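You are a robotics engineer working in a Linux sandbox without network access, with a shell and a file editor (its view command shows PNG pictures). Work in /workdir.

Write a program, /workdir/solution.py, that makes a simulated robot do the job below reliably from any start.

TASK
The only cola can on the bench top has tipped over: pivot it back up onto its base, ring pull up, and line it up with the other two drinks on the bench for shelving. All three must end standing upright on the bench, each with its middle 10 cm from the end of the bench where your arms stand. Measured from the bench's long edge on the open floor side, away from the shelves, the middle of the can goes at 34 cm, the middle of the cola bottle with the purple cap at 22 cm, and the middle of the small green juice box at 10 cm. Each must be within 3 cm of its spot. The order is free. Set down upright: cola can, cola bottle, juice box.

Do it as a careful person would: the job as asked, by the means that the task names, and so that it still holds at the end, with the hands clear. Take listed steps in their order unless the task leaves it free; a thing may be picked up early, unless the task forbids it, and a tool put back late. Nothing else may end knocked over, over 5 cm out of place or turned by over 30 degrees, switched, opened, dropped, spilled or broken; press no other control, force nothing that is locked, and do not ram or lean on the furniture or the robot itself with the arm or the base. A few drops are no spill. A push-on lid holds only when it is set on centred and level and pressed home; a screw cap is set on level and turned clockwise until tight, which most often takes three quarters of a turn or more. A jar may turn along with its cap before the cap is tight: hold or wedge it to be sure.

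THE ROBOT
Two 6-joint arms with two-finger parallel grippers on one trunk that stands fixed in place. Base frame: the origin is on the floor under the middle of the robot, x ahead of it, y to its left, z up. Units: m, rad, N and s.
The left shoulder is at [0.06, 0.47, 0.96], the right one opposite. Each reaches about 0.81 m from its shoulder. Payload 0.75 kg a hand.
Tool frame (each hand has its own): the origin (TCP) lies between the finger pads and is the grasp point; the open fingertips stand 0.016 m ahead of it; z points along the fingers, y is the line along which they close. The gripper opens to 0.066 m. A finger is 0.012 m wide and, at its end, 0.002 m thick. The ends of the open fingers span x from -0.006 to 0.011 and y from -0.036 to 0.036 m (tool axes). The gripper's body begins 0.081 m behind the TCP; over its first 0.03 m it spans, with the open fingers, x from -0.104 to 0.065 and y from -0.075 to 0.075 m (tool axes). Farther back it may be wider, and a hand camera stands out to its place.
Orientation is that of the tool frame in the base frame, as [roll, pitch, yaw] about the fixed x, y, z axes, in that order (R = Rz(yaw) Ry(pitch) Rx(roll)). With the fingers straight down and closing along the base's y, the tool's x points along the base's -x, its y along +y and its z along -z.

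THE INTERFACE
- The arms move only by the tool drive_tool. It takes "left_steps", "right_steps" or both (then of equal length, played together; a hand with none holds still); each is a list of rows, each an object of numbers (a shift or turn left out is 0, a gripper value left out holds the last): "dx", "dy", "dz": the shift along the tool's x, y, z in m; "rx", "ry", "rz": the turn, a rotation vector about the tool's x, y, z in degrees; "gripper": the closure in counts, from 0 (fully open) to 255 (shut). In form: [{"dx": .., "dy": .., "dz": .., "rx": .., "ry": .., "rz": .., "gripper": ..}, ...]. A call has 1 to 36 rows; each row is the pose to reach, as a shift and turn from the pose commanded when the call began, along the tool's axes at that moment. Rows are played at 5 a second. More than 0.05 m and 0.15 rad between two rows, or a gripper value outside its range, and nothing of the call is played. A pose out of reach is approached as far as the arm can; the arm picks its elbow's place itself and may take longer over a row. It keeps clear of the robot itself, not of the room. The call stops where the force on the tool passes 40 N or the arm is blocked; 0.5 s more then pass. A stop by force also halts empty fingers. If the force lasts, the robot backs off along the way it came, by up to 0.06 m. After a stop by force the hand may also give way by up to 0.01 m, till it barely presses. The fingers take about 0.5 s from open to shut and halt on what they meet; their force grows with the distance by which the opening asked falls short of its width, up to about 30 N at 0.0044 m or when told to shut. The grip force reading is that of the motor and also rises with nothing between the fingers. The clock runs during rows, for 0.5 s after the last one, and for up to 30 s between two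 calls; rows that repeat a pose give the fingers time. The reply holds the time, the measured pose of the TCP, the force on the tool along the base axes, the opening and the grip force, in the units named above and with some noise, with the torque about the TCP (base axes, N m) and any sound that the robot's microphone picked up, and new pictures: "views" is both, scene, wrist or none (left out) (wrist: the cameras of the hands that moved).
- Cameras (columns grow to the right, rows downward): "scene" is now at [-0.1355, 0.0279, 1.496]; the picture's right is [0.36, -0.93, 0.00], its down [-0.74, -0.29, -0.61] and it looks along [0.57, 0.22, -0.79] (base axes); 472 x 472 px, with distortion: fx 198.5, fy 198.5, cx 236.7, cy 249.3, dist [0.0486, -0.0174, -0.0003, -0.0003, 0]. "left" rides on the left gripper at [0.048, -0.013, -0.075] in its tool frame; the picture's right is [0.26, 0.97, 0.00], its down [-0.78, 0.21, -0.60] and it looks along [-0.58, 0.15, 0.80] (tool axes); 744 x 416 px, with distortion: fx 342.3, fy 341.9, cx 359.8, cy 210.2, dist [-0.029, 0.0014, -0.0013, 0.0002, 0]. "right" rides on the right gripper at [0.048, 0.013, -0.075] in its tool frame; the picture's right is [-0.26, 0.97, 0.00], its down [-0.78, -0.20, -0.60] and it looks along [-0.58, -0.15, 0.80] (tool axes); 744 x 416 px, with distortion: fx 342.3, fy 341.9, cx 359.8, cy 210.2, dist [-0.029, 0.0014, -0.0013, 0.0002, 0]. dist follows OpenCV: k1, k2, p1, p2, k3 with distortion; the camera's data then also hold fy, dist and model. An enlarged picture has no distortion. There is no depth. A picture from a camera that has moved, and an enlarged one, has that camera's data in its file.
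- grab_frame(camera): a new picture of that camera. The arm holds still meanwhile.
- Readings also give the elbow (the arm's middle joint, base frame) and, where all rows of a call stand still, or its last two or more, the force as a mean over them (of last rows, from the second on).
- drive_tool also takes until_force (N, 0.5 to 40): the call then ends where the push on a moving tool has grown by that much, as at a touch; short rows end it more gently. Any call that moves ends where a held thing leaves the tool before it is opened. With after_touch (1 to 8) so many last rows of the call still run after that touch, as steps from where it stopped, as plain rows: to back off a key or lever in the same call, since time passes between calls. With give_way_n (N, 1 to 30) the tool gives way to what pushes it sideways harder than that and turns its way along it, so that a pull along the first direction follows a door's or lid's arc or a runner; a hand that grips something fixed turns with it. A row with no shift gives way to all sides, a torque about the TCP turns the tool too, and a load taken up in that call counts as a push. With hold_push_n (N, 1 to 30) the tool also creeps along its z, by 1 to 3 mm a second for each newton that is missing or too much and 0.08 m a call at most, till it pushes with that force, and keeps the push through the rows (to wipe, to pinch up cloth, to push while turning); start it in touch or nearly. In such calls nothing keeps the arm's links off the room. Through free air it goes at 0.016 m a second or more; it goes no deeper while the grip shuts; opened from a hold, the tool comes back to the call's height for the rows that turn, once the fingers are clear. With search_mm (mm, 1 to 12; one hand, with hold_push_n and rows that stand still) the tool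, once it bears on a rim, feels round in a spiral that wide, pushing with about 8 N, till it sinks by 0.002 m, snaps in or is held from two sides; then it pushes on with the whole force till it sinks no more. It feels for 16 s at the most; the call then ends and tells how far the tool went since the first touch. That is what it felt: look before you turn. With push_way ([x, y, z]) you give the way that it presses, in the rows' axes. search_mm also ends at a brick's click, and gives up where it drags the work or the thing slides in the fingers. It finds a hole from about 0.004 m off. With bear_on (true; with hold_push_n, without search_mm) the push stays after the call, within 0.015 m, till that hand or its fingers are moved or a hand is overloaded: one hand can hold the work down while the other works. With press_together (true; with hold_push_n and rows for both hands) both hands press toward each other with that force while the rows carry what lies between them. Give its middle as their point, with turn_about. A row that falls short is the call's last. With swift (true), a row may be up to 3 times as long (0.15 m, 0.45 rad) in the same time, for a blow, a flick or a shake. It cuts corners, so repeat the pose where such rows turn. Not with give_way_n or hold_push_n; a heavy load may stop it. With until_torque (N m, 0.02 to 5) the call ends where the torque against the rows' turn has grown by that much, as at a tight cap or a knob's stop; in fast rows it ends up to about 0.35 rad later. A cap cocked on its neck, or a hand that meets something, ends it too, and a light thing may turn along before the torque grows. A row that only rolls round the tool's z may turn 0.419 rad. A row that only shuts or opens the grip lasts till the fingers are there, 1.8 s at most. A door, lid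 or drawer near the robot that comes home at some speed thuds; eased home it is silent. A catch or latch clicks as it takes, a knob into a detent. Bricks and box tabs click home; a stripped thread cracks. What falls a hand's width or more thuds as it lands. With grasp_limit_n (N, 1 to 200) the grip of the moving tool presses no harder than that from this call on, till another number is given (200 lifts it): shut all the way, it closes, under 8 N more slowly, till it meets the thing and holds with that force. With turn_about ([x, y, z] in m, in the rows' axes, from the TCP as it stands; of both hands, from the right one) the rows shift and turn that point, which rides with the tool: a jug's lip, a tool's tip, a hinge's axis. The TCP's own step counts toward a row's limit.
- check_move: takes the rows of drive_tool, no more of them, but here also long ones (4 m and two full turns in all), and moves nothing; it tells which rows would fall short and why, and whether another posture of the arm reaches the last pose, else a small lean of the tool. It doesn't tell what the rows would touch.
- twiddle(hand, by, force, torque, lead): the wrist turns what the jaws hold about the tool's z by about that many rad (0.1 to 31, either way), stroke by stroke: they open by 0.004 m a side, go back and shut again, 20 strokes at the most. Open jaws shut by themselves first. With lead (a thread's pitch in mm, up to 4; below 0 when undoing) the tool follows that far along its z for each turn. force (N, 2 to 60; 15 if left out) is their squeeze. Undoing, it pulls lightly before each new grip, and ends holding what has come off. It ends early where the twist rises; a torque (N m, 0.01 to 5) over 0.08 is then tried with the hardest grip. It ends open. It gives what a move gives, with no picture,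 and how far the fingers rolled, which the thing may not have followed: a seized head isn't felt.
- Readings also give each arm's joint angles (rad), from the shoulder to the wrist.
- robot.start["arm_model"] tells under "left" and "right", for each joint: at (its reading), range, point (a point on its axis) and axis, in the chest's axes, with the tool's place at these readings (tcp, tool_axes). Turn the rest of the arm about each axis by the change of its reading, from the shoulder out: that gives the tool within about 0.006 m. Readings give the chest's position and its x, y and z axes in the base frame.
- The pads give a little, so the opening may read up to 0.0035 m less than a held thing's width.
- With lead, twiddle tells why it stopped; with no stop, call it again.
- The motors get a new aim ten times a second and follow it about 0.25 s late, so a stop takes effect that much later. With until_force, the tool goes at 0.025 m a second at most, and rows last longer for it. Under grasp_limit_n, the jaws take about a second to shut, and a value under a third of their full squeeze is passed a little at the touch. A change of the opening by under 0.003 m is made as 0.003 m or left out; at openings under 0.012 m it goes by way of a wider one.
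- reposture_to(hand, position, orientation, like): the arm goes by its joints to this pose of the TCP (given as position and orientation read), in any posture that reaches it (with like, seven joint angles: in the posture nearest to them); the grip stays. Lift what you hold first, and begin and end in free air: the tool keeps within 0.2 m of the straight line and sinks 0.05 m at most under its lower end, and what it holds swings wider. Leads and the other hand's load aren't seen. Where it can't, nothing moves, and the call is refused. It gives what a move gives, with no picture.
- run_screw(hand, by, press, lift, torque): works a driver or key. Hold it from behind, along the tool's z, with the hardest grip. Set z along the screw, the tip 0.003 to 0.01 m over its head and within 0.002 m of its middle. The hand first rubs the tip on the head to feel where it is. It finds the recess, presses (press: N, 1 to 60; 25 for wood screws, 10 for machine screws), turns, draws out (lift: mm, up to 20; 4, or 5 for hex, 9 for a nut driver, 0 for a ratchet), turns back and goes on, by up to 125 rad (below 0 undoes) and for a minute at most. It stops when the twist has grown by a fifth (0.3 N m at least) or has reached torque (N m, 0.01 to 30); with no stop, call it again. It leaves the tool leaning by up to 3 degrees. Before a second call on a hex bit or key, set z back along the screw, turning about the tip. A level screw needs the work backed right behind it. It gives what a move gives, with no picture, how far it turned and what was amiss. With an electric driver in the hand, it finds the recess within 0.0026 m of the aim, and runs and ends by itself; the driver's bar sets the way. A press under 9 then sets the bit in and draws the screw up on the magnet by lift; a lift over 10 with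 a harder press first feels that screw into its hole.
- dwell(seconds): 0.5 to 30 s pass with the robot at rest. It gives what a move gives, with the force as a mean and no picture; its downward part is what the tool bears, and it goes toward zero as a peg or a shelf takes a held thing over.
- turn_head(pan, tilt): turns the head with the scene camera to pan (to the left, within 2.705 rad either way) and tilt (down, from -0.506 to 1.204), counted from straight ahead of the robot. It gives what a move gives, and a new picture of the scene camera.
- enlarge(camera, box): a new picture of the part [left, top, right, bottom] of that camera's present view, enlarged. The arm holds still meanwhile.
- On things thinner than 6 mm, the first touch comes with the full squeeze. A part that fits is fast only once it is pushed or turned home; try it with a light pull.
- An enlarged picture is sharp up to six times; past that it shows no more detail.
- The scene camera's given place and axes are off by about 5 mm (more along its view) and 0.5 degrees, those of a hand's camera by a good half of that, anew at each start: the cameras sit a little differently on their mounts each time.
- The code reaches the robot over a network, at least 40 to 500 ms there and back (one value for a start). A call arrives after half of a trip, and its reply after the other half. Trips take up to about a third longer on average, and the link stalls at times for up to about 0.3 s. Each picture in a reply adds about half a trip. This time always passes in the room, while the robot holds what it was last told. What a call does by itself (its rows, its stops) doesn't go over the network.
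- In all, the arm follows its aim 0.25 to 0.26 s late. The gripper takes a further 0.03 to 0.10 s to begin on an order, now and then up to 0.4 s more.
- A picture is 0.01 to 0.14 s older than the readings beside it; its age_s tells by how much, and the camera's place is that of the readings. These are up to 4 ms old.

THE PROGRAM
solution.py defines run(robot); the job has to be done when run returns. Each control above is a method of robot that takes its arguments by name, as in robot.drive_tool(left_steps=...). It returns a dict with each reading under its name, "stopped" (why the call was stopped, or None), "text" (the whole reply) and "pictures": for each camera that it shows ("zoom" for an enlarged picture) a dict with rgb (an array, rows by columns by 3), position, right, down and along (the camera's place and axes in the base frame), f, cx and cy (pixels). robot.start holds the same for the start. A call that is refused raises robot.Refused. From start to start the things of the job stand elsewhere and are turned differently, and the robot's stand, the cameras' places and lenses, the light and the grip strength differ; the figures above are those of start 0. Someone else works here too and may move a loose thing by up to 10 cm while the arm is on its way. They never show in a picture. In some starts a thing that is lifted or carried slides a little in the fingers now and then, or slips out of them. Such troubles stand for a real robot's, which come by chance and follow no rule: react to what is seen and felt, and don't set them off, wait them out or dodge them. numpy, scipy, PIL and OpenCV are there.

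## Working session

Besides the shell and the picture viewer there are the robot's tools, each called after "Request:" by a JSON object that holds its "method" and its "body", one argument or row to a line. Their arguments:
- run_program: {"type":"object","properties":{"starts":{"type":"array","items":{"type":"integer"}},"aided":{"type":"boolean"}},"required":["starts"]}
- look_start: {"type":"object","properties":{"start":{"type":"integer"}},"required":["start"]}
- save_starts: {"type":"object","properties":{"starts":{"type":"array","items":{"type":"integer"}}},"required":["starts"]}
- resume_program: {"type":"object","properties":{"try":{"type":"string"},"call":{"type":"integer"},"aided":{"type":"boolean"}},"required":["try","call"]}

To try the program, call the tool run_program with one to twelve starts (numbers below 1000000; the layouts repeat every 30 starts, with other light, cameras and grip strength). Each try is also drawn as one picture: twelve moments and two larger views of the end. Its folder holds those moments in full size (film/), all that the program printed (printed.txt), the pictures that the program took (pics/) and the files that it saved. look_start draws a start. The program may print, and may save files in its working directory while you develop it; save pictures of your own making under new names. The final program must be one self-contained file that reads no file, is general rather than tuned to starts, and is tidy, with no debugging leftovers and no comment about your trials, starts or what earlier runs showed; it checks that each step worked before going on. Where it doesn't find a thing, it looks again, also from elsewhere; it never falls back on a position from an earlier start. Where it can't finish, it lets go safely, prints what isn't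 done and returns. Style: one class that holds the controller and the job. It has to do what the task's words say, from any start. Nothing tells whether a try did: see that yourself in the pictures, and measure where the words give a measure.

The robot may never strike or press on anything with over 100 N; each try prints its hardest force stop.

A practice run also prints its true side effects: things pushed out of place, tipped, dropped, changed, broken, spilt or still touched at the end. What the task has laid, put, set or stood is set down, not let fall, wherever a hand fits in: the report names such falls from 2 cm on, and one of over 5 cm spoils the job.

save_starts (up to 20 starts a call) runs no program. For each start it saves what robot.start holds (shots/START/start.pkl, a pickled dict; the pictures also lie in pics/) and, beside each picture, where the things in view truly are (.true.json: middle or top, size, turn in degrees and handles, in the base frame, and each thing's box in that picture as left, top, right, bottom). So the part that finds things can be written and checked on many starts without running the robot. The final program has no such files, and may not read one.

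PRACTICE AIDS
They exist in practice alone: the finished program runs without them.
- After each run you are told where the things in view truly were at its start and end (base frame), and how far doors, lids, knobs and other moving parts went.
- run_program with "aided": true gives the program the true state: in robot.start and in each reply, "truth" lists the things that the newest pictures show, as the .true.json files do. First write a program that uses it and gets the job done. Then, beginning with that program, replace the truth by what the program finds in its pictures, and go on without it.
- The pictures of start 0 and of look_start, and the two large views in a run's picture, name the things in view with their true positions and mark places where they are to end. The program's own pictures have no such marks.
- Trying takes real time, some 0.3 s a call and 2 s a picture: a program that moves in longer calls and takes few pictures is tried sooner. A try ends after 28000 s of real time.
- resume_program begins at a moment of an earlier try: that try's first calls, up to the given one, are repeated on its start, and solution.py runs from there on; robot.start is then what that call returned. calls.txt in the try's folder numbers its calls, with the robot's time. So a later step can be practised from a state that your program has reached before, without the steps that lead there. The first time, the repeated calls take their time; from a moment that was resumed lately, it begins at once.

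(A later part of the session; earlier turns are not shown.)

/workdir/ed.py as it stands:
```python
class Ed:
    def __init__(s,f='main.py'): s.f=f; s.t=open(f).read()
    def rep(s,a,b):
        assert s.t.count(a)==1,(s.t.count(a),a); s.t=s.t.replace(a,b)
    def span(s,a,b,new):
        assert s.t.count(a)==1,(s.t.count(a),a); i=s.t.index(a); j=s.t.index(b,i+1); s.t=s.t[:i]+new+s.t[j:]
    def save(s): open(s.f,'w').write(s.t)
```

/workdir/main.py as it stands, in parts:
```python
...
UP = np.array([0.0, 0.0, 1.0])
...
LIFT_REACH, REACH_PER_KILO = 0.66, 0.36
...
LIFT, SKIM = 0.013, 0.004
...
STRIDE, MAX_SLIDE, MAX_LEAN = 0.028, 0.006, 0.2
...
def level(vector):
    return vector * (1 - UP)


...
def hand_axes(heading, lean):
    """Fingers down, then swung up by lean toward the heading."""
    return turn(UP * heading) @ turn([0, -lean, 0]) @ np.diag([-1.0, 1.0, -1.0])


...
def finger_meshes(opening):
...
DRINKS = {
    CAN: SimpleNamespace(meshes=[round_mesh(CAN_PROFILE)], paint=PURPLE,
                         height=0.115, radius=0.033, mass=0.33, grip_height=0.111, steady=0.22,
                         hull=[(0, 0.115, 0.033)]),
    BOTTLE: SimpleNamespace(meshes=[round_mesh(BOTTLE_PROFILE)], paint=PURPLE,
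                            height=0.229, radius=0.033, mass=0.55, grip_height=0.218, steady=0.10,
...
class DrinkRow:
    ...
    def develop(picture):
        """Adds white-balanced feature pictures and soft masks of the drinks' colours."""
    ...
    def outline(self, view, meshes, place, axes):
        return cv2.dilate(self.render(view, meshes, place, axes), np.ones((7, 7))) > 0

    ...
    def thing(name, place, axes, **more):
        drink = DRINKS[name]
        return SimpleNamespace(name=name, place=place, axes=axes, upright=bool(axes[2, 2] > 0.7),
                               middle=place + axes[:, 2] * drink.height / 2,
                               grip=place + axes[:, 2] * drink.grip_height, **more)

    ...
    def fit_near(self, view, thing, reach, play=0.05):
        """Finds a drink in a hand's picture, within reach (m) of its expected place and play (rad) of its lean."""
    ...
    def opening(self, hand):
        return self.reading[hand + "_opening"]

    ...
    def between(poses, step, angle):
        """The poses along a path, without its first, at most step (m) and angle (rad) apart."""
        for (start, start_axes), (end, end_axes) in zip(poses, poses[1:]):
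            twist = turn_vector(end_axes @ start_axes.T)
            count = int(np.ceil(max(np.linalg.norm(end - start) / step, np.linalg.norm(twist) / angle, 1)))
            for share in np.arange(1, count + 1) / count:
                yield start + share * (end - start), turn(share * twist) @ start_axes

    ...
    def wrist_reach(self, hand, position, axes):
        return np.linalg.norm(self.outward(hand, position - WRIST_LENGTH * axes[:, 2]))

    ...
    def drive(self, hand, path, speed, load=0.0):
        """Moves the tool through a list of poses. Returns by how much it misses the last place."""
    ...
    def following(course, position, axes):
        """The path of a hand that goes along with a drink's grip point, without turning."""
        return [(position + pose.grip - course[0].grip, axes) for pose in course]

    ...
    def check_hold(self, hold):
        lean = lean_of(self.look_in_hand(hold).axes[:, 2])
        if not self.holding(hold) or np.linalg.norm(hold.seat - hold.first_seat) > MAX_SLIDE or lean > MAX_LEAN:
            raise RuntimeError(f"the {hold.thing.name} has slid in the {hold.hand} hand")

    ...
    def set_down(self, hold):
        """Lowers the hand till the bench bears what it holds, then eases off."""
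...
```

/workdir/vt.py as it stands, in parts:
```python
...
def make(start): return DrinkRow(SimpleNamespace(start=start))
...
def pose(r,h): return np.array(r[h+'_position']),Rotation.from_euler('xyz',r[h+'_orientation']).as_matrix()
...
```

View /workdir/v/a.png

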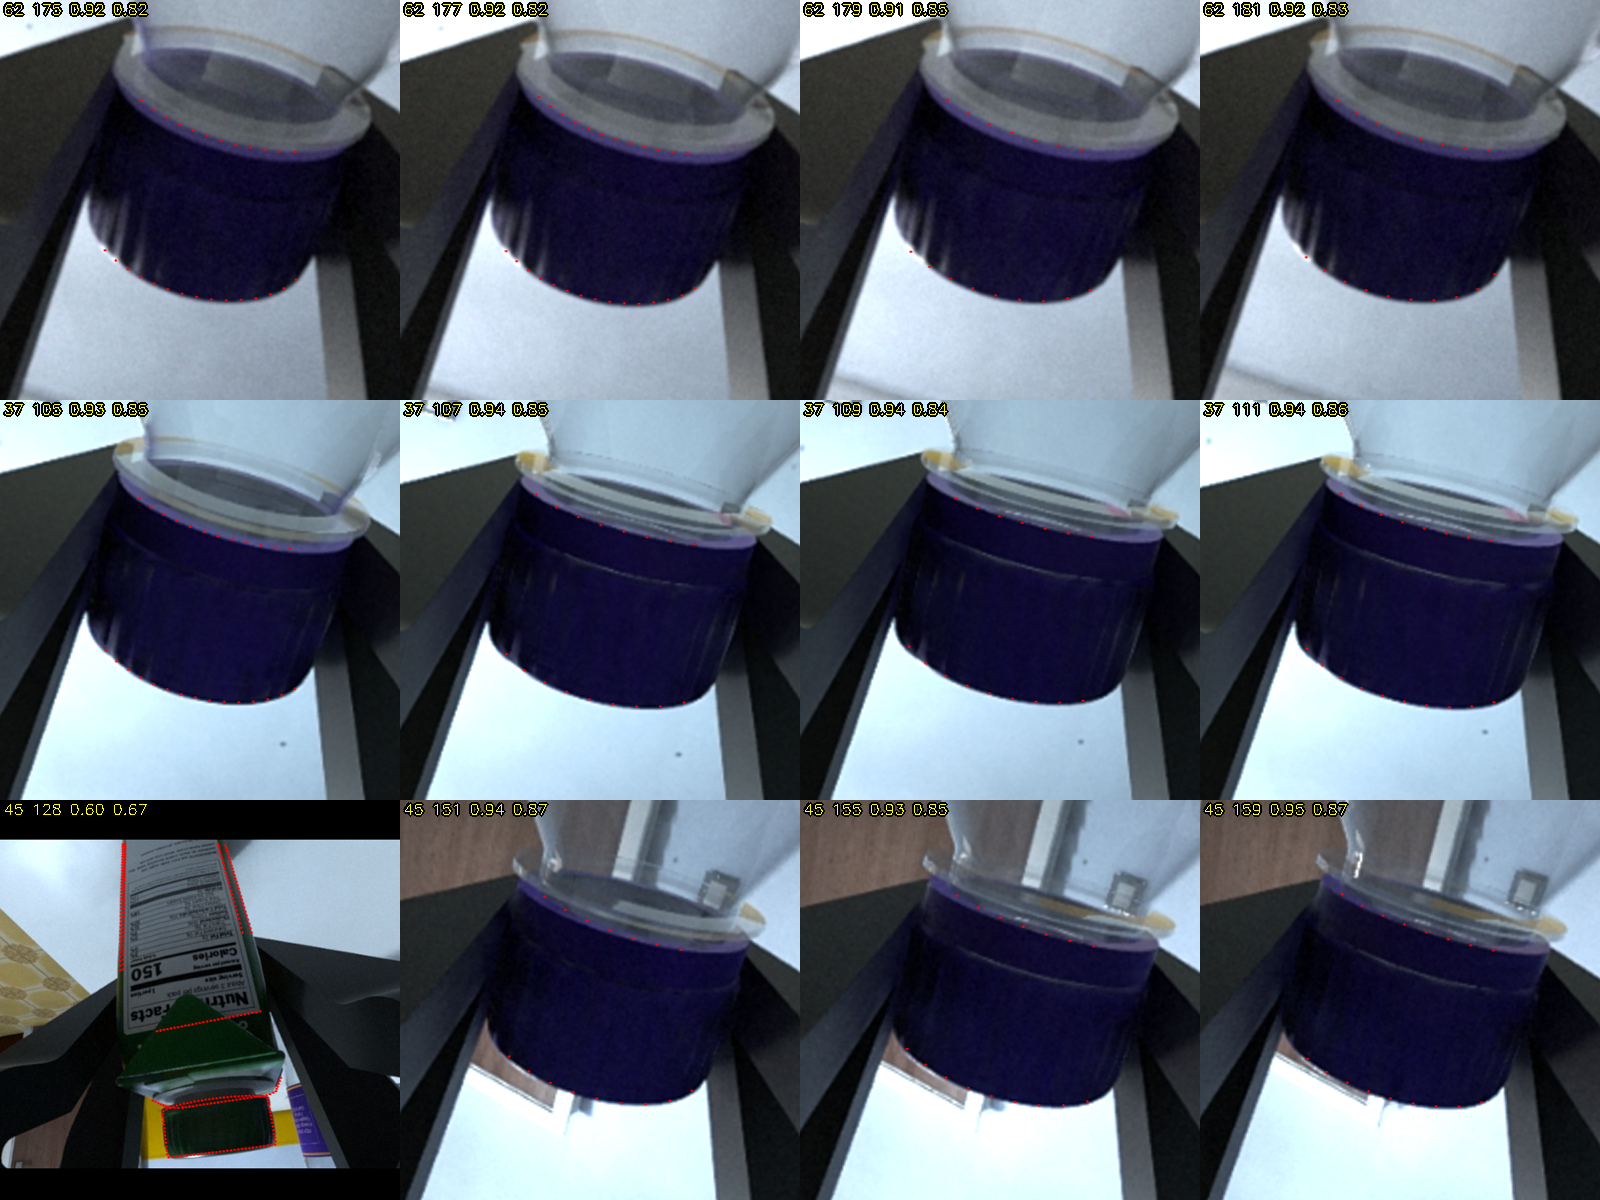

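```bash
cd /workdir && cat > e1.py <<'EOF'
from ed import Ed
e=Ed()
e.rep('marks = np.arange(1.0, length.sum() - 1, max(2.0, length.sum() / 500))','marks = np.arange(1.0, length.sum() - 1, 2.0)')
e.rep('''        return points[keep], normals[keep], contrast[line][keep]''','''        keep = np.flatnonzero(keep)[::1 + keep.sum() // 600]
        return points[keep], normals[keep], contrast[line][keep]''')
e.save()
EOF
python e1.py; (python t17.py bottle '023_start*' '022_start37' '022_start6') & (for n in can box; do python t17.py $n '022_start*' | tail -1; done); wait
cat > t18.py <<'EOF'
# re-run the approach fits from the previous logged pose and compare with the logged fit
exec(open('vt.py').read())
D={}
for run in sorted(sum((glob.glob('runs/'+a) for a in sys.argv[1:]),[])):
    log,fits=pickle.load(open(run+'/log.pkl','rb')); d=make(log[0][2]); last={}
    for k,tag,n,place,axes,pos,sup,cov in fits:
        t=d.thing(n,place,axes)
        if tag=='find': last[n]=(t,.035)
        if tag!='near': continue
        h=log[k][1]['camera']; d.reading=[l[2] for l in log[:k+1] if 'left_position' in l[2]][-1]
        w=d.develop(log[k][2]['pictures'][h]); w['position']=pos; w['hidden']=d.outline(w,finger_meshes(d.opening(h)),*d.pose(h))
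        s=d.fit_near(w,*last[n]); first=last[n][1]>.02; last[n]=(s,.012)
        e=np.linalg.norm(s.grip-t.grip)*1e3; a=np.degrees(np.linalg.norm(s.axes[:,2]-t.axes[:,2]))
        D.setdefault((n,t.upright,first),[]).append((e,a,s.support-sup,s.support))
        if e>3 or a>4: print(run,k,n,first,'%.1f %.1f %.2f %.2f'%(e,a,s.support,sup))
for k,x in D.items(): x=np.array(x); print(k,len(x),x.mean(0),x.max(0),x.min(0)[2:])
EOF
python t18.py '023_start*'
```

```text
rms 1.3 max 2.6  0.60s each
022_start37 | l1.4 -5/-4 -10/-10 -17/-16 -17/-16 0/9 | l1.1 -2/-2 -4/-5 -3/-4 -4/-5 -4/-5 -4/-4 -3/-4 -3/-4 -4/-4 -3/-3 | l0.9 -2/-1 -0/-0 -0/-0 0/-1
022_start6 | l1.2 -5/-5 -5/-5 -5/-4 -5/-5 -5/-5 -5/-5 -5/-5 -5/-5 -5/-5 -5/-5 -5/-5 -4/-4 | l0.9 0/0 -1/-3 -2/-2 -1/-2
023_start22 | l1.4 1/-1 0/-1 -1/-2 -2/-2 -0/-1 -0/-1 0/0 1/0 1/0 2/1 2/1 2/1
023_start37 | l1.4 -5/-5 -7/-6 -7/-7 -7/-6 -6/-6 -6/-5 -5/-5 -5/-4 -5/-4 -5/-4 -5/-4 -5/-4
023_start45 | l1.4 -3/-3 -4/-3 -5/-3 -3/-3 -3/-1 -2/-1 -2/-1 -2/-1 -1/-2 -2/-2 -4/-2
023_start49 | l1.4 -0/-1 -0/-0 -0/-1 -0/-0 0/-0 -0/-0 0/-1 1/0 0/-0 0/-0 0/-0 1/-0
023_start52 | l1.4 1/-0 -1/1 -1/0 0/1 2/2 0/2 5/3 3/2 1/3 -1/2 -2/2 2/2
023_start62 | l1.4 0/-1 4/-1 3/-1 3/-1 2/-1 | l0.9 -1/-1 -1/-0 -1/-1 -2/-2 -1/-1 -1/-1 -1/-1 -0/-1
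023_start67 | l1.4 -5/-5 -6/-6 -6/-6 -5/-5 -5/-5 -5/-4 -4/-4 -4/-4 -4/-3 -4/-3 -5/-3 -3/-3 | l0.9 -2/-3 -2/-2 -2/-1 -1/-1
023_start97 | l1.1 -0/-0 0/0 | l1.4 -2/-1 -3/-3 -4/-2 -3/-2 -3/-2 -3/-2 -3/-2 -2/-2 -2/-1 -3/-1 -3/-1 -1/-1
rms 1.6 max 8.7  0.40s each
rms 1.6 max 7.1  0.66s each
('cola can', False, True) 8 [0.23 0.07 0.   0.79] [0.52 0.15 0.   0.83] [-0.    0.77]
('cola can', False, False) 24 [0.1  0.05 0.   0.74] [0.28 0.26 0.01 0.79] [-0.01  0.64]
('cola can', True, True) 8 [0.13 0.04 0.   0.68] [0.26 0.12 0.   0.7 ] [-0.    0.64]
('cola can', True, False) 24 [ 0.06  0.04 -0.    0.7 ] [0.18 0.13 0.01 0.74] [-0.    0.64]
('juice box', True, True) 10 [0.   0.   0.   0.81] [0.   0.   0.   0.83] [0.   0.78]
('juice box', True, False) 25 [ 0.04  0.06 -0.    0.7 ] [0.4  0.65 0.01 0.77] [-0.04  0.62]
('cola bottle', True, True) 11 [0.17 0.14 0.   0.89] [1.03 0.31 0.01 0.93] [-0.   0.7]
('cola bottle', True, False) 23 [ 0.28  0.48 -0.    0.89] [0.68 1.3  0.02 0.93] [-0.02  0.83]
```

```bash
cd /workdir && python t10.py 0 > /tmp/p0.txt; cat > e1.py <<'EOF'
from ed import Ed
e=Ed()
e.rep('''                askew = np.arccos(np.cos(heading - easiest))
                yield askew + abs(lean - leans[0]) + 3 * stretch, hand, hand_axes(heading, lean)''','''                axes, askew = hand_axes(heading, lean), np.arccos(np.cos(heading - easiest))
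                overreach = max(self.wrist_reach(hand, thing.grip, axes) - EASY_REACH, 0)
                yield askew + abs(lean - leans[0]) + 3 * stretch + 25 * overreach, hand, axes''')
e.rep('LEAST_WRIST_BEND = 0.25\n','''# Beyond this reach the joints' friction reads as a force that comes near the robot's limit.
EASY_REACH, EASY_FORCE = 0.48, 33
LEAST_WRIST_BEND = 0.25
''')
e.span('''        hand, load = hold.hand, DRINKS[hold.thing.name].mass
''','''    def set_down(''','''        hand, load, lifted = hold.hand, DRINKS[hold.thing.name].mass, False
        for place, axes in self.between(self.following(course, *self.pose(hand)), STRIDE, 1):
            now, height = self.pose(hand)[0], place[2] + LIFT
            if not lifted and self.wrist_reach(hand, now, axes) > LIFT_REACH - REACH_PER_KILO * load:
                spare = EASY_FORCE - np.linalg.norm(self.reading[hand + "_contact_force"])
                height = min(now[2] + SKIM * np.clip(spare / 4, -1, 1), height)
            elif not lifted:
                lifted = True
                for _ in range(2):
                    if self.drive(hand, [(level(now) + UP * height, axes)], 0.02, load)[2] > -LIFT / 2:
                        break
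                self.check_hold(hold)
            self.drive(hand, [(level(place) + UP * height, axes)], 0.05, load)
            self.check_hold(hold)

''')
e.save()
EOF
python e1.py; python t10.py 0 > /tmp/p1.txt; diff <(sed 's/ [0-9.]*s$//' /tmp/p0.txt) <(sed 's/ [0-9.]*s$//' /tmp/p1.txt); for m in 1 2 3 4; do echo mode $m; python t10.py $m 5 | grep STUCK; done
```

```text
2,4c2,4
< 1 piv l h-0.8 l0.0 | can l h-0.5 l0.3 | box r h1.0 l0.6 | tle l h-0.2 l1.2
< 2 piv l h-0.8 l0.0 | can l h-0.5 l0.3 | box r h1.0 l0.5 | tle l h-0.2 l1.4
< 3 piv l h-0.8 l0.0 | can l h-0.5 l0.3 | box r h0.7 l0.6 | tle l h-0.7 l0.9
---
> 1 piv l h-0.8 l0.0 | can l h-0.5 l0.3 | box r h1.0 l0.7 | tle l h-0.2 l1.4
> 2 piv l h-0.8 l0.0 | can l h-0.5 l0.3 | box r h1.0 l0.7 | tle l h-0.2 l1.4
> 3 piv l h-0.8 l0.0 | can l h-0.5 l0.3 | box r h0.7 l0.7 | tle l h-0.7 l0.9
6,10c6,10
< 5 piv l h-0.8 l0.0 | can l h-0.5 l0.3 | box r h0.2 l0.7 | tle l h-0.7 l0.9
< 6 piv l h-0.8 l0.0 | can l h-0.5 l0.3 | box r h1.3 l0.5 | tle l h-0.2 l1.2
< 7 piv l h-0.8 l0.0 | can l h-0.5 l0.3 | tle l h-0.2 l1.4 | box r h0.6 l0.6
< 8 piv l h-0.8 l0.0 | can l h-0.6 l0.3 | box r h0.8 l0.5 | tle l h-0.6 l1.4
< 9 piv l h-0.8 l0.3 | can l h-0.5 l0.5 | box r h1.6 l0.7 | tle l h-0.7 l0.9
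---
> 5 piv l h-0.8 l0.0 | can l h-0.5 l0.3 | box r h0.2 l1.2 | tle l h-0.7 l0.9
> 6 piv l h-0.8 l0.0 | can l h-0.5 l0.3 | box r h1.3 l0.7 | tle l h-0.2 l1.4
> 7 piv l h-0.8 l0.0 | can l h-0.5 l0.3 | tle l h-0.2 l1.4 | box r h0.6 l0.7
> 8 piv l h-0.8 l0.0 | can l h-0.6 l0.3 | box r h0.8 l0.6 | tle l h-0.6 l1.4
> 9 piv l h-0.8 l0.3 | can l h-0.5 l0.5 | box r h1.6 l1.2 | tle l h-0.7 l0.9
12,15c12,15
< 11 piv l h-0.8 l0.0 | can l h-0.5 l0.3 | box r h0.4 l0.8 | tle l h-0.7 l0.9
< 12 piv l h-0.8 l0.0 | can l h-0.6 l0.3 | box r h-0.1 l0.5 | tle l h-0.3 l1.2
< 13 piv l h-0.8 l0.0 | can l h-0.5 l0.3 | box r h0.2 l0.5 | tle l h-0.7 l0.9
< 14 piv l h-0.8 l0.0 | can l h-0.5 l0.3 | box r h0.2 l0.8 | tle l h-0.2 l1.2
---
> 11 piv l h-0.8 l0.0 | can l h-0.5 l0.3 | box r h0.4 l1.2 | tle l h-0.7 l0.9
> 12 piv l h-0.8 l0.0 | can l h-0.6 l0.3 | box r h-0.1 l0.8 | tle l h-0.3 l1.4
> 13 piv l h-0.8 l0.0 | can l h-0.5 l0.3 | box r h0.2 l0.6 | tle l h-0.7 l0.9
> 14 piv l h-0.8 l0.0 | can l h-0.5 l0.3 | box r h0.2 l1.2 | tle l h-0.2 l1.4
18,19c18,19
< 17 piv l h-0.8 l0.0 | can l h-0.5 l0.3 | box r h0.9 l0.6 | tle l h-0.6 l0.9
< 18 piv l h-0.8 l0.0 | can l h-0.5 l0.3 | box r h1.4 l0.6 | tle l h-0.7 l0.9
---
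> 17 piv l h-0.8 l0.0 | can l h-0.5 l0.3 | box r h0.9 l0.7 | tle l h-0.6 l0.9
> 18 piv l h-0.8 l0.0 | can l h-0.5 l0.3 | box r h1.4 l0.8 | tle l h-0.7 l0.9
21,24c21,24
< 20 piv l h-0.8 l0.0 | can l h-0.5 l0.3 | box r h0.9 l0.5 | tle l h-0.7 l0.9
< 21 piv l h-0.8 l0.0 | can l h-0.5 l0.3 | box r h1.4 l0.8 | tle l h-0.7 l0.9
< 22 piv l h-0.8 l0.2 | can l h-0.5 l0.3 | box r h-0.0 l0.6 | tle l h-0.2 l1.4
< 23 piv l h-0.8 l0.2 | can l h-0.5 l0.5 | box r h1.3 l0.5 | tle l h-0.7 l0.9
---
> 20 piv l h-0.8 l0.0 | can l h-0.5 l0.3 | box r h0.9 l0.7 | tle l h-0.7 l0.9
> 21 piv l h-0.8 l0.0 | can l h-0.5 l0.3 | box r h1.4 l1.2 | tle l h-0.7 l0.9
> 22 piv l h-0.8 l0.2 | can l h-0.5 l0.3 | box r h-0.0 l1.0 | tle l h-0.2 l1.4
> 23 piv l h-0.8 l0.2 | can l h-0.5 l0.5 | box r h1.3 l0.7 | tle l h-0.7 l0.9
26,27c26,27
< 25 piv l h-0.8 l0.0 | can l h-0.5 l0.3 | box r h0.8 l0.5 | tle l h-0.7 l0.9
< 26 piv l h-0.8 l0.0 | can l h-0.5 l0.3 | box r h1.6 l0.5 | tle l h-0.5 l1.4
---
> 25 piv l h-0.8 l0.0 | can l h-0.5 l0.3 | box r h0.8 l0.7 | tle l h-0.7 l0.9
> 26 piv l h-0.8 l0.0 | can l h-0.5 l0.3 | box r h0.1 l0.5 | tle l h-0.5 l1.4
29,30c29,30
< 28 piv l h-0.8 l0.0 | can l h-0.6 l0.3 | box r h0.5 l0.5 | tle l h-0.4 l1.1
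< 29 piv l h-0.8 l0.0 | can l h-0.5 l0.3 | box r h1.2 l0.5 | tle l h-0.7 l0.9
---
> 28 piv l h-0.8 l0.0 | can l h-0.6 l0.3 | box r h0.5 l0.6 | tle l h-0.6 l1.4
> 29 piv l h-0.8 l0.0 | can l h-0.5 l0.3 | box r h1.2 l0.7 | tle l h-0.7 l0.9
mode 1
mode 2
mode 3
mode 4
2 <can [ 8. 50.] 2.7> | box r h1.0 l0.7 | tle l h-0.2 l1.4 | STUCK 2.4s
6 <can [10. 57.] 2.8> | box r h1.3 l0.7 | tle l h-0.2 l1.4 | STUCK 0.9s
7 <can [ 7. 40.] -2.5> | tle l h-0.2 l1.4 | box r h0.6 l0.7 | STUCK 4.2s
8 <can [19. 42.] 2.5> | box r h0.8 l0.6 | tle l h-0.6 l1.4 | STUCK 1.5s
14 <can [21. 49.] 2.9> | box r h0.2 l1.2 | tle l h-0.2 l1.4 | STUCK 1.4s
17 <can [ 9. 42.] -2.5> | box l h-0.6 l0.8 | tle l h-0.6 l0.9 | STUCK 1.2s
26 <can [ 7. 57.] -2.7> | box r h0.1 l0.5 | tle l h-0.5 l1.4 | STUCK 1.0s
```

```bash
cd /workdir && ls && wc -l main.py && sed -n 1,330p main.py
```

```text
base.py
build.py
dev.py
e1.py
ed.py
ep.sh
fits.py
kin.py
main.py
mont.py
old
p_find.py
p_head.py
p_motion.py
p_vision.py
pics
runs
shots
show.py
solution.py
start0
sumr.py
t10.py
t11.py
t12.py
t13.py
t14.py
t15.py
t16.py
t17.py
t18.py
t7.py
t8.py
t9.py
tab.py
v
vt.py
w1.py
x1.py
x2.py
977 main.py
"""Pivot the tipped cola can upright and line it up with the bottle and the juice box.

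The scene camera finds the bench's corner and the drinks. Each grasp is steered by the
hand's camera. Both fit a small painted model of the drink to the edges in the picture.
After every step the arms stand back and the bench is surveyed again, till nothing is left to do.
"""
from itertools import product
from types import SimpleNamespace

import cv2
import numpy as np
from scipy.spatial.transform import Rotation

CAN, BOTTLE, BOX = "cola can", "cola bottle", "juice box"
UP = np.array([0.0, 0.0, 1.0])

# The spots as distances from the bench's near end and from its edge on the floor side.
SPOTS = {CAN: (0.10, 0.34), BOX: (0.10, 0.10), BOTTLE: (0.10, 0.22)}
SPOT_TOLERANCE = 0.016
MAX_STEPS = 24

BENCH_Z = 0.80
BENCH_WIDTH = 0.72
SHELF_GAP = 0.035
WORK_DEPTH = 0.60
WORK_MIDDLE = np.array([0.50, 0.17, 0.85])
WORK_RADIUS = 0.51
HEAD_POSES = [(0.22, 0.85), (-0.05, 0.70), (0.50, 1.00)]

# The arms: the readings of their six joints, and by how much (rad) each trails its aim.
# A rising shoulder trails more for each metre of the wrist's reach and each kilogram of load.
JOINTS = [0, 1, 3, 4, 5, 6]
SHOULDER, WRIST = 1, 4
FRICTION_LEAD = np.array([0.003, 0.010, 0.008, 0.003, 0.004, 0.003])
LEAD_PER_METRE, LEAD_PER_KILO = 0.09, 0.04
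# The wrist's reach up to which the shoulder can lift, and what each kilogram takes off it.
LIFT_REACH, REACH_PER_KILO = 0.66, 0.36
# Beyond this reach the joints' friction reads as a force that comes near the robot's limit.
EASY_REACH, EASY_FORCE = 0.48, 33
LEAST_WRIST_BEND = 0.25
ROW_RATE, MAX_ROWS = 5, 36
PARKING = {"left": (0.33, 0.38, -0.3), "right": (0.33, -0.25, 0.6)}
WRIST_LENGTH = 0.20
TRAVEL_Z, TRAVEL_LEAN, TRAVEL_REACH = 1.12, 0.6, 0.40
RISE = 0.035
LIFT, SKIM = 0.013, 0.004
# A carried drink is looked at after each stride, and taken anew if it has slid or leans by more than this.
STRIDE, MAX_SLIDE, MAX_LEAN = 0.028, 0.006, 0.2
# What a plan keeps to, from ample to tight: the room round the hand, the wrist's distance from the shoulder.
MARGINS = [(0.035, 0.53), (0.03, 0.55), (0.012, 0.56), (0.012, 0.585)]

# Paints, how each one shows in the feature pictures (purple, orange, green, dark)
# and how much it counts when a drink is sought by its colour.
CLEAR, PURPLE, LABEL, ORANGE, GREEN, PALE, BLACK = range(7)
LOOKS = np.array([[0, 0, 0, 0], [1, 0, 0, 1], [0.6, 0, 0, 1], [0, 1, 0, 0.4],
                  [0, 0, 1, 1], [0, 0, 0, 0.3], [0, 0, 0, 1.5]])
TINT = np.array([0, 1, 0.4, 0, 1, 0, 0], np.float32)

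# Round shapes as rows of height, radius and the paint from there to the next row.
CAN_PROFILE = [(0, 0, PALE), (0, 0.025, PALE), (0.009, 0.0316, PURPLE), (0.0127, 0.033, ORANGE),
               (0.0158, 0.033, PURPLE), (0.0962, 0.033, PURPLE), (0.102, 0.0312, ORANGE),
               (0.1046, 0.0302, PURPLE), (0.1105, 0.027, PALE), (0.115, 0.0272, PALE),
               (0.115, 0, PALE)]
BOTTLE_PROFILE = [(0, 0.025, CLEAR), (0.015, 0.033, CLEAR), (0.085, 0.0315, LABEL),
                  (0.140, 0.0315, CLEAR), (0.2087, 0.0146, PURPLE), (0.214, 0.0155, PURPLE),
                  (0.229, 0.0155, PURPLE), (0.229, 0, PURPLE)]
SPOUT_PROFILE = [(0.111, 0.0133, GREEN), (0.121, 0.0128, GREEN), (0.121, 0, GREEN)]
# The carton as rows of height, half length, half width and the paint of its narrow sides,
# and half of its outline, in shares of these lengths.
CARTON_PROFILE = [(0, 0, 0, GREEN), (0, 0.022, 0.0175, GREEN), (0.003, 0.0225, 0.0175, PALE),
                  (0.0975, 0.0225, 0.0175, GREEN), (0.1065, 0.0236, 0.0175, GREEN), (0.1065, 0, 0, GREEN)]
CARTON_OUTLINE = np.array([(1, -0.85), (1, 0.85), (0.83, 1), (-0.83, 1)])
# An open finger as rows of z, least x, greatest x and thickness (tool axes).
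FINGER_PROFILE = [(-0.05, -0.015, 0.0205, 0.033), (0.015, -0.001, 0.0087, 0.0015)]
FULL_OPENING = 0.066
# The room that an open hand needs, as rows of z, least x, greatest x and half width.
HAND_PROFILE = [(0.016, -0.006, 0.011, 0.036), (-0.017, -0.01, 0.016, 0.052), (-0.05, -0.02, 0.025, 0.068),
                (-0.06, -0.03, 0.065, 0.07), (-0.081, -0.104, 0.065, 0.075), (-0.111, -0.104, 0.065, 0.075),
                (-0.15, -0.05, 0.05, 0.05), (-0.20, -0.05, 0.05, 0.05)]

# How each drink is taken, lying or upright: where its grip point goes in the tool frame,
# the hand's leans, the stations of the approach (back, up), the slack of the last one
# along the tool's axes, the squeeze and the openings that tell of a good hold.
GRIPS = {
    (CAN, False): SimpleNamespace(pad=(-0.0005, 0, 0.010), leans=(0.0, 0.15, 0.3), force=18,
                                  stations=[(0.03, 0.09), (0.012, 0.03), (0.012, 0), (0, 0)],
                                  slack=(0.002, 0.003, 0.003), widths=(0.0535, 0.062)),
    (CAN, True): SimpleNamespace(pad=(0.0035, 0, 0.011), leans=(0.3, 0.0, 0.15, 0.45, 0.6, 0.75), force=18,
                                 stations=[(0.06, 0.06), (0.035, 0.02), (0.005, 0.016), (0, 0)],
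                                 slack=(0.004, 0.004, 0.003), widths=(0.0535, 0.0575)),
    (BOTTLE, True): SimpleNamespace(pad=(0.0035, 0, 0.003), leans=(0.9, 0.6, 0.8, 1.0, 1.1, 1.2, 1.4), force=26,
                                    stations=[(0.10, 0.03), (0.045, 0.004), (0, 0)],
                                    slack=(0.004, 0.003, 0.005), widths=(0.025, 0.035)),
    (BOX, True): SimpleNamespace(pad=(0.003, 0, 0.004), leans=(0.5, 0.1, 0.3, 0.6, 0.7, 0.85, 1.0, 1.2), force=15,
                                 stations=[(0.10, 0.06), (0.06, 0.012), (0, 0)],
                                 slack=(0.005, 0.003, 0.005), widths=(0.030, 0.050)),
}


def turn(vector):
    return cv2.Rodrigues(np.asarray(vector, float))[0]


def turn_vector(matrix):
    return Rotation.from_matrix(matrix).as_rotvec()


def unit(vector):
    return vector / max(np.linalg.norm(vector), 1e-9)


def level(vector):
    return vector * (1 - UP)


def bearing(vector):
    return np.arctan2(vector[1], vector[0])


def lean_of(vector):
    return np.arctan2(np.linalg.norm(level(vector)), vector[2])


def hand_axes(heading, lean):
    """Fingers down, then swung up by lean toward the heading."""
    return turn(UP * heading) @ turn([0, -lean, 0]) @ np.diag([-1.0, 1.0, -1.0])


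def round_mesh(profile, sides=32):
    """A mesh is a stack of rings of corners, with a paint for each face between them."""
    angles = np.linspace(0, 2 * np.pi, sides, endpoint=False)
    rings = [np.c_[r * np.cos(angles), r * np.sin(angles), np.full(sides, z)] for z, r, _ in profile]
    return np.array(rings), np.array([[row[2]] * sides for row in profile[:-1]])


def carton_mesh():
    outline = np.r_[CARTON_OUTLINE, -CARTON_OUTLINE]
    rings = [np.c_[outline * (a, b), np.full(len(outline), z)] for z, a, b, _ in CARTON_PROFILE]
    return np.array(rings), np.array([[row[3], GREEN, GREEN, GREEN] * 2 for row in CARTON_PROFILE[:-1]])


def finger_meshes(opening):
    meshes = []
    for side in (-1, 1):
        rings = []
        for z, x0, x1, thickness in FINGER_PROFILE:
            y0, y1 = sorted((side * opening / 2, side * (opening / 2 + thickness)))
            rings.append([(x1, y0, z), (x1, y1, z), (x0, y1, z), (x0, y0, z)])
        rings.append([np.mean(rings[-1], axis=0)] * 4)
        meshes.append((np.array(rings), np.full((len(rings) - 1, 4), BLACK)))
    return meshes


OPEN_FINGERS = finger_meshes(FULL_OPENING)
HAND_POINTS = np.array([(x, y, z) for z, x0, x1, half in HAND_PROFILE
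                        for x in np.linspace(x0, x1, 2 + int((x1 - x0) / 0.03))
                        for y in np.linspace(-half, half, 2 + int(half / 0.015))])
# steady is the lean at which a drink may be let go. Its hull is a set of cylinders
# round its axis: from a height, to a height, radius.
DRINKS = {
    CAN: SimpleNamespace(meshes=[round_mesh(CAN_PROFILE)], paint=PURPLE,
                         height=0.115, radius=0.033, mass=0.33, grip_height=0.111, steady=0.22,
                         hull=[(0, 0.115, 0.033)]),
    BOTTLE: SimpleNamespace(meshes=[round_mesh(BOTTLE_PROFILE)], paint=PURPLE,
                            height=0.229, radius=0.033, mass=0.55, grip_height=0.218, steady=0.10,
                            hull=[(0, 0.185, 0.033), (0.185, 0.229, 0.02)]),
    BOX: SimpleNamespace(meshes=[carton_mesh(), round_mesh(SPOUT_PROFILE)], paint=GREEN,
                         height=0.121, radius=0.029, mass=0.15, grip_height=0.080, steady=0.13,
                         hull=[(0, 0.121, 0.029)]),
}


class DrinkRow:
    """The controller and the job. A step that goes wrong raises RuntimeError and is planned anew."""

    def __init__(self, robot):
        self.robot = robot
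        self.reading = robot.start
        self.arms = robot.start["arm_model"]
        self.chest = np.array(robot.start["chest position"])
        self.shoulders = {hand: self.chest + self.arms[hand]["point"][1] for hand in PARKING}
        self.lead = {hand: np.zeros(6) for hand in PARKING}
        self.mounts = {hand: (np.zeros(3), 0.0) for hand in PARKING}
        self.scene = None
        self.bench = None
        self.things = {}
        self.failures = dict.fromkeys(SPOTS, 0)

    # ---------------------------------------------------------------- pictures

    @staticmethod
    def project(view, points):
        offset = np.asarray(points) - view["position"]
        depth = np.maximum(offset @ view["along"], 1e-3)
        x, y = offset @ view["right"] / depth, offset @ view["down"] / depth
        k1, k2, p1, p2, k3 = view.get("dist", np.zeros(5))
        r2 = np.minimum(x * x + y * y, 3.0)
        gain = 1 + r2 * (k1 + r2 * (k2 + r2 * k3))
        u = x * gain + 2 * p1 * x * y + p2 * (r2 + 2 * x * x)
        v = y * gain + p1 * (r2 + 2 * y * y) + 2 * p2 * x * y
        return np.stack([view["cx"] + view["f"] * u, view["cy"] + view.get("fy", view["f"]) * v], -1)

    @staticmethod
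    def at_height(view, pixel, height):
        """Where the line of sight through a pixel comes down to a height (for lenses of low distortion)."""
        ray = (view["along"] + view["right"] * (pixel[0] - view["cx"]) / view["f"]
               + view["down"] * (pixel[1] - view["cy"]) / view.get("fy", view["f"]))
        return view["position"] + ray * (height - view["position"][2]) / min(ray[2], -1e-3)

    @staticmethod
    def develop(picture):
        """Adds white-balanced feature pictures and soft masks of the drinks' colours."""
        image = cv2.GaussianBlur(picture["rgb"].astype(np.float32), (0, 0), 0.9)
        some = image[::4, ::4].reshape(-1, 3)
        low, high = some.min(1), some.max(1)
        neutral = some[(low > 0.7 * high) & (low >= np.percentile(low, 60))]
        grey = np.maximum(np.median(neutral if len(neutral) else some, axis=0), 1)
        red, green, blue = np.moveaxis(image / grey, 2, 0)
        light = (red + green + blue) / 3 + 0.15
        features = np.dstack([
            np.clip(2.2 * (blue - green - 0.5 * np.abs(red - green - 0.25 * (blue - green))) / light, 0, 1),
            np.clip(2.2 * (red - blue) / light, 0, 1),
            np.clip(4.0 * (green - np.maximum(red, blue)) / light, 0, 1),
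            -np.sqrt(np.minimum(red, green))]).astype(np.float32)
        masks = np.clip((features - 0.15) / 0.3, 0, 1)
        return dict(picture, features=features, blue=blue, hidden=np.zeros(blue.shape, bool),
                    masks={PURPLE: masks[..., 0], GREEN: masks[..., 2]})

    def zoom(self, point, radius):
        """An enlarged picture of the scene camera round a point."""
        half = radius * self.scene["f"] / ((point - self.scene["position"]) @ self.scene["along"])
        middle = np.clip(self.project(self.scene, point), half, np.array(self.scene["rgb"].shape[1::-1]) - half)
        box = np.r_[middle - half, middle + half].astype(int).tolist()
        return self.develop(self.call("enlarge", camera="scene", box=box)["pictures"]["zoom"])

    def hand_view(self, hand):
        """A picture of a hand's camera, with the camera's place corrected by where it shows the open fingers."""
        view = self.develop(self.call("grab_frame", camera=hand)["pictures"][hand])
        position, axes = self.pose(hand)
        if self.opening(hand) > FULL_OPENING - 0.001:
            self.mounts[hand] = max(self.mounts[hand], self.fit_fingers(view, position, axes), key=lambda fit: fit[1])
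        view["position"] = view["position"] - axes @ self.mounts[hand][0]
        view["hidden"] = self.outline(view, finger_meshes(self.opening(hand)), position, axes)
        return view

    def facing(self, view, mesh, place, axes):
        """Pixels of a mesh's corners, and its faces' paints with those turned away cleared."""
        rings, paints = mesh
        pixels = self.project(view, place + rings @ axes.T)
        beside = np.roll(pixels, -1, 1)
        a, b = beside[1:] - pixels[:-1], pixels[1:] - beside[:-1]
        return pixels, np.where(a[..., 0] * b[..., 1] < a[..., 1] * b[..., 0], paints, CLEAR)

    def render(self, view, meshes, place, axes):
        canvas = np.zeros(view["blue"].shape, np.uint8)
        for mesh in meshes:
            pixels, shown = self.facing(view, mesh, place, axes)
            pixels = np.round(np.clip(pixels, -5e3, 5e3) * 16).astype(np.int32)
            beside = np.roll(pixels, -1, 1)
            quads = np.stack([pixels[:-1], beside[:-1], beside[1:], pixels[1:]], 2)
            for quad, paint in zip(quads[shown != CLEAR], shown[shown != CLEAR]):
                cv2.fillConvexPoly(canvas, quad, int(paint), shift=4)
        return canvas

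    def outline(self, view, meshes, place, axes):
        return cv2.dilate(self.render(view, meshes, place, axes), np.ones((7, 7))) > 0

    def edges(self, view, meshes, place, axes):
        """Points along the model's visible paint borders, their normals and the expected contrast."""
        lines = []
        for mesh in meshes:
            rings, shown = mesh[0], self.facing(view, mesh, place, axes)[1]
            padded = np.pad(shown, ((1, 1), (0, 0)))
            for start, end, left, right in ((rings, np.roll(rings, -1, 1), padded[1:], padded[:-1]),
                                            (rings[:-1], rings[1:], np.roll(shown, 1, 1), shown)):
                lines.append(np.concatenate([start, end, LOOKS[left] - LOOKS[right]], 2)[left != right])
        start, end, contrast = np.split(np.concatenate(lines), [3, 6], 1)
        ends = self.project(view, place + np.stack([start, end]) @ axes.T)
        along = (ends[1] - ends[0]) * (np.abs(ends).max((0, 2)) < 4 * max(view["blue"].shape))[:, None]
        length = np.linalg.norm(along, axis=1) + 1e-6
        total = np.cumsum(length)
        marks = np.arange(1.0, length.sum() - 1, 2.0)
        line = np.searchsorted(total, marks)
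        points = end[line] + (start - end)[line] * ((total[line] - marks) / length[line])[:, None]
        normals = (along[:, ::-1] * [1, -1] / length[:, None])[line]
        pixels = np.round(self.project(view, place + points @ axes.T)).astype(int)
        keep = ((pixels > 3) & (pixels < np.array(view["blue"].shape[::-1]) - 4)).all(1)
        keep[keep] = ~view["hidden"][pixels[keep, 1], pixels[keep, 0]]
        keep = np.flatnonzero(keep)[::1 + keep.sum() // 600]
        return points[keep], normals[keep], contrast[line][keep]

    def fit_edges(self, view, meshes, place, axes, anchor, spread, widths):
        """Shifts a model and turns it about its anchor till its borders lie on the picture's edges.

        spread is the doubt in the six figures of the given pose, widths are the search widths
        in pixels, one for each round. Returns the pose and the share of the borders seen.
        """
        centre, change, support = place + axes @ anchor, np.zeros(6), 0.0
        stiffness = np.diag(1 / np.square(spread))

        def posed(six):
            turned = turn(six[3:]) @ axes
            return centre + six[:3] - turned @ anchor, turned

        def pixels_of(six, points):
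            origin, turned = posed(six)
            return self.project(view, origin + points @ turned.T)

        for width in widths:
            points, normals, contrast = self.edges(view, meshes, *posed(change))
            if len(points) < 12:
                return place, axes, 0.0
            pixels = pixels_of(change, points)
            steps = np.arange(-np.ceil(2.5 * width) - 0.5, np.ceil(2.5 * width) + 1)
            grid = (pixels[:, None] + normals[:, None] * steps[:, None]).astype(np.float32)
            across = cv2.remap(view["features"], grid, None, cv2.INTER_LINEAR,
                               borderMode=cv2.BORDER_REPLICATE)
            rise = np.maximum(np.einsum("nsc,nc->ns", np.diff(across, axis=1), contrast), 0)
            offsets = steps[1:] - 0.5
            pull = rise ** 2 * np.exp(-0.5 * (offsets / width) ** 2) + 1e-12
            strength = pull.sum(1)
            miss = pull @ offsets / strength
            seen = strength / (strength + 0.01) / (1 + (miss / width) ** 2)
            slopes = np.stack([((pixels_of(change + nudge, points) - pixels) * normals).sum(1)
                               for nudge in 1e-5 * np.eye(6)], 1) / 1e-5
            weighted = slopes.T * seen / (2 * width) ** 2
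            change += np.linalg.solve(weighted @ slopes + stiffness, weighted @ miss - stiffness @ change)
            support = np.average(seen, weights=np.square(contrast).sum(1))
        return *posed(change), support
```

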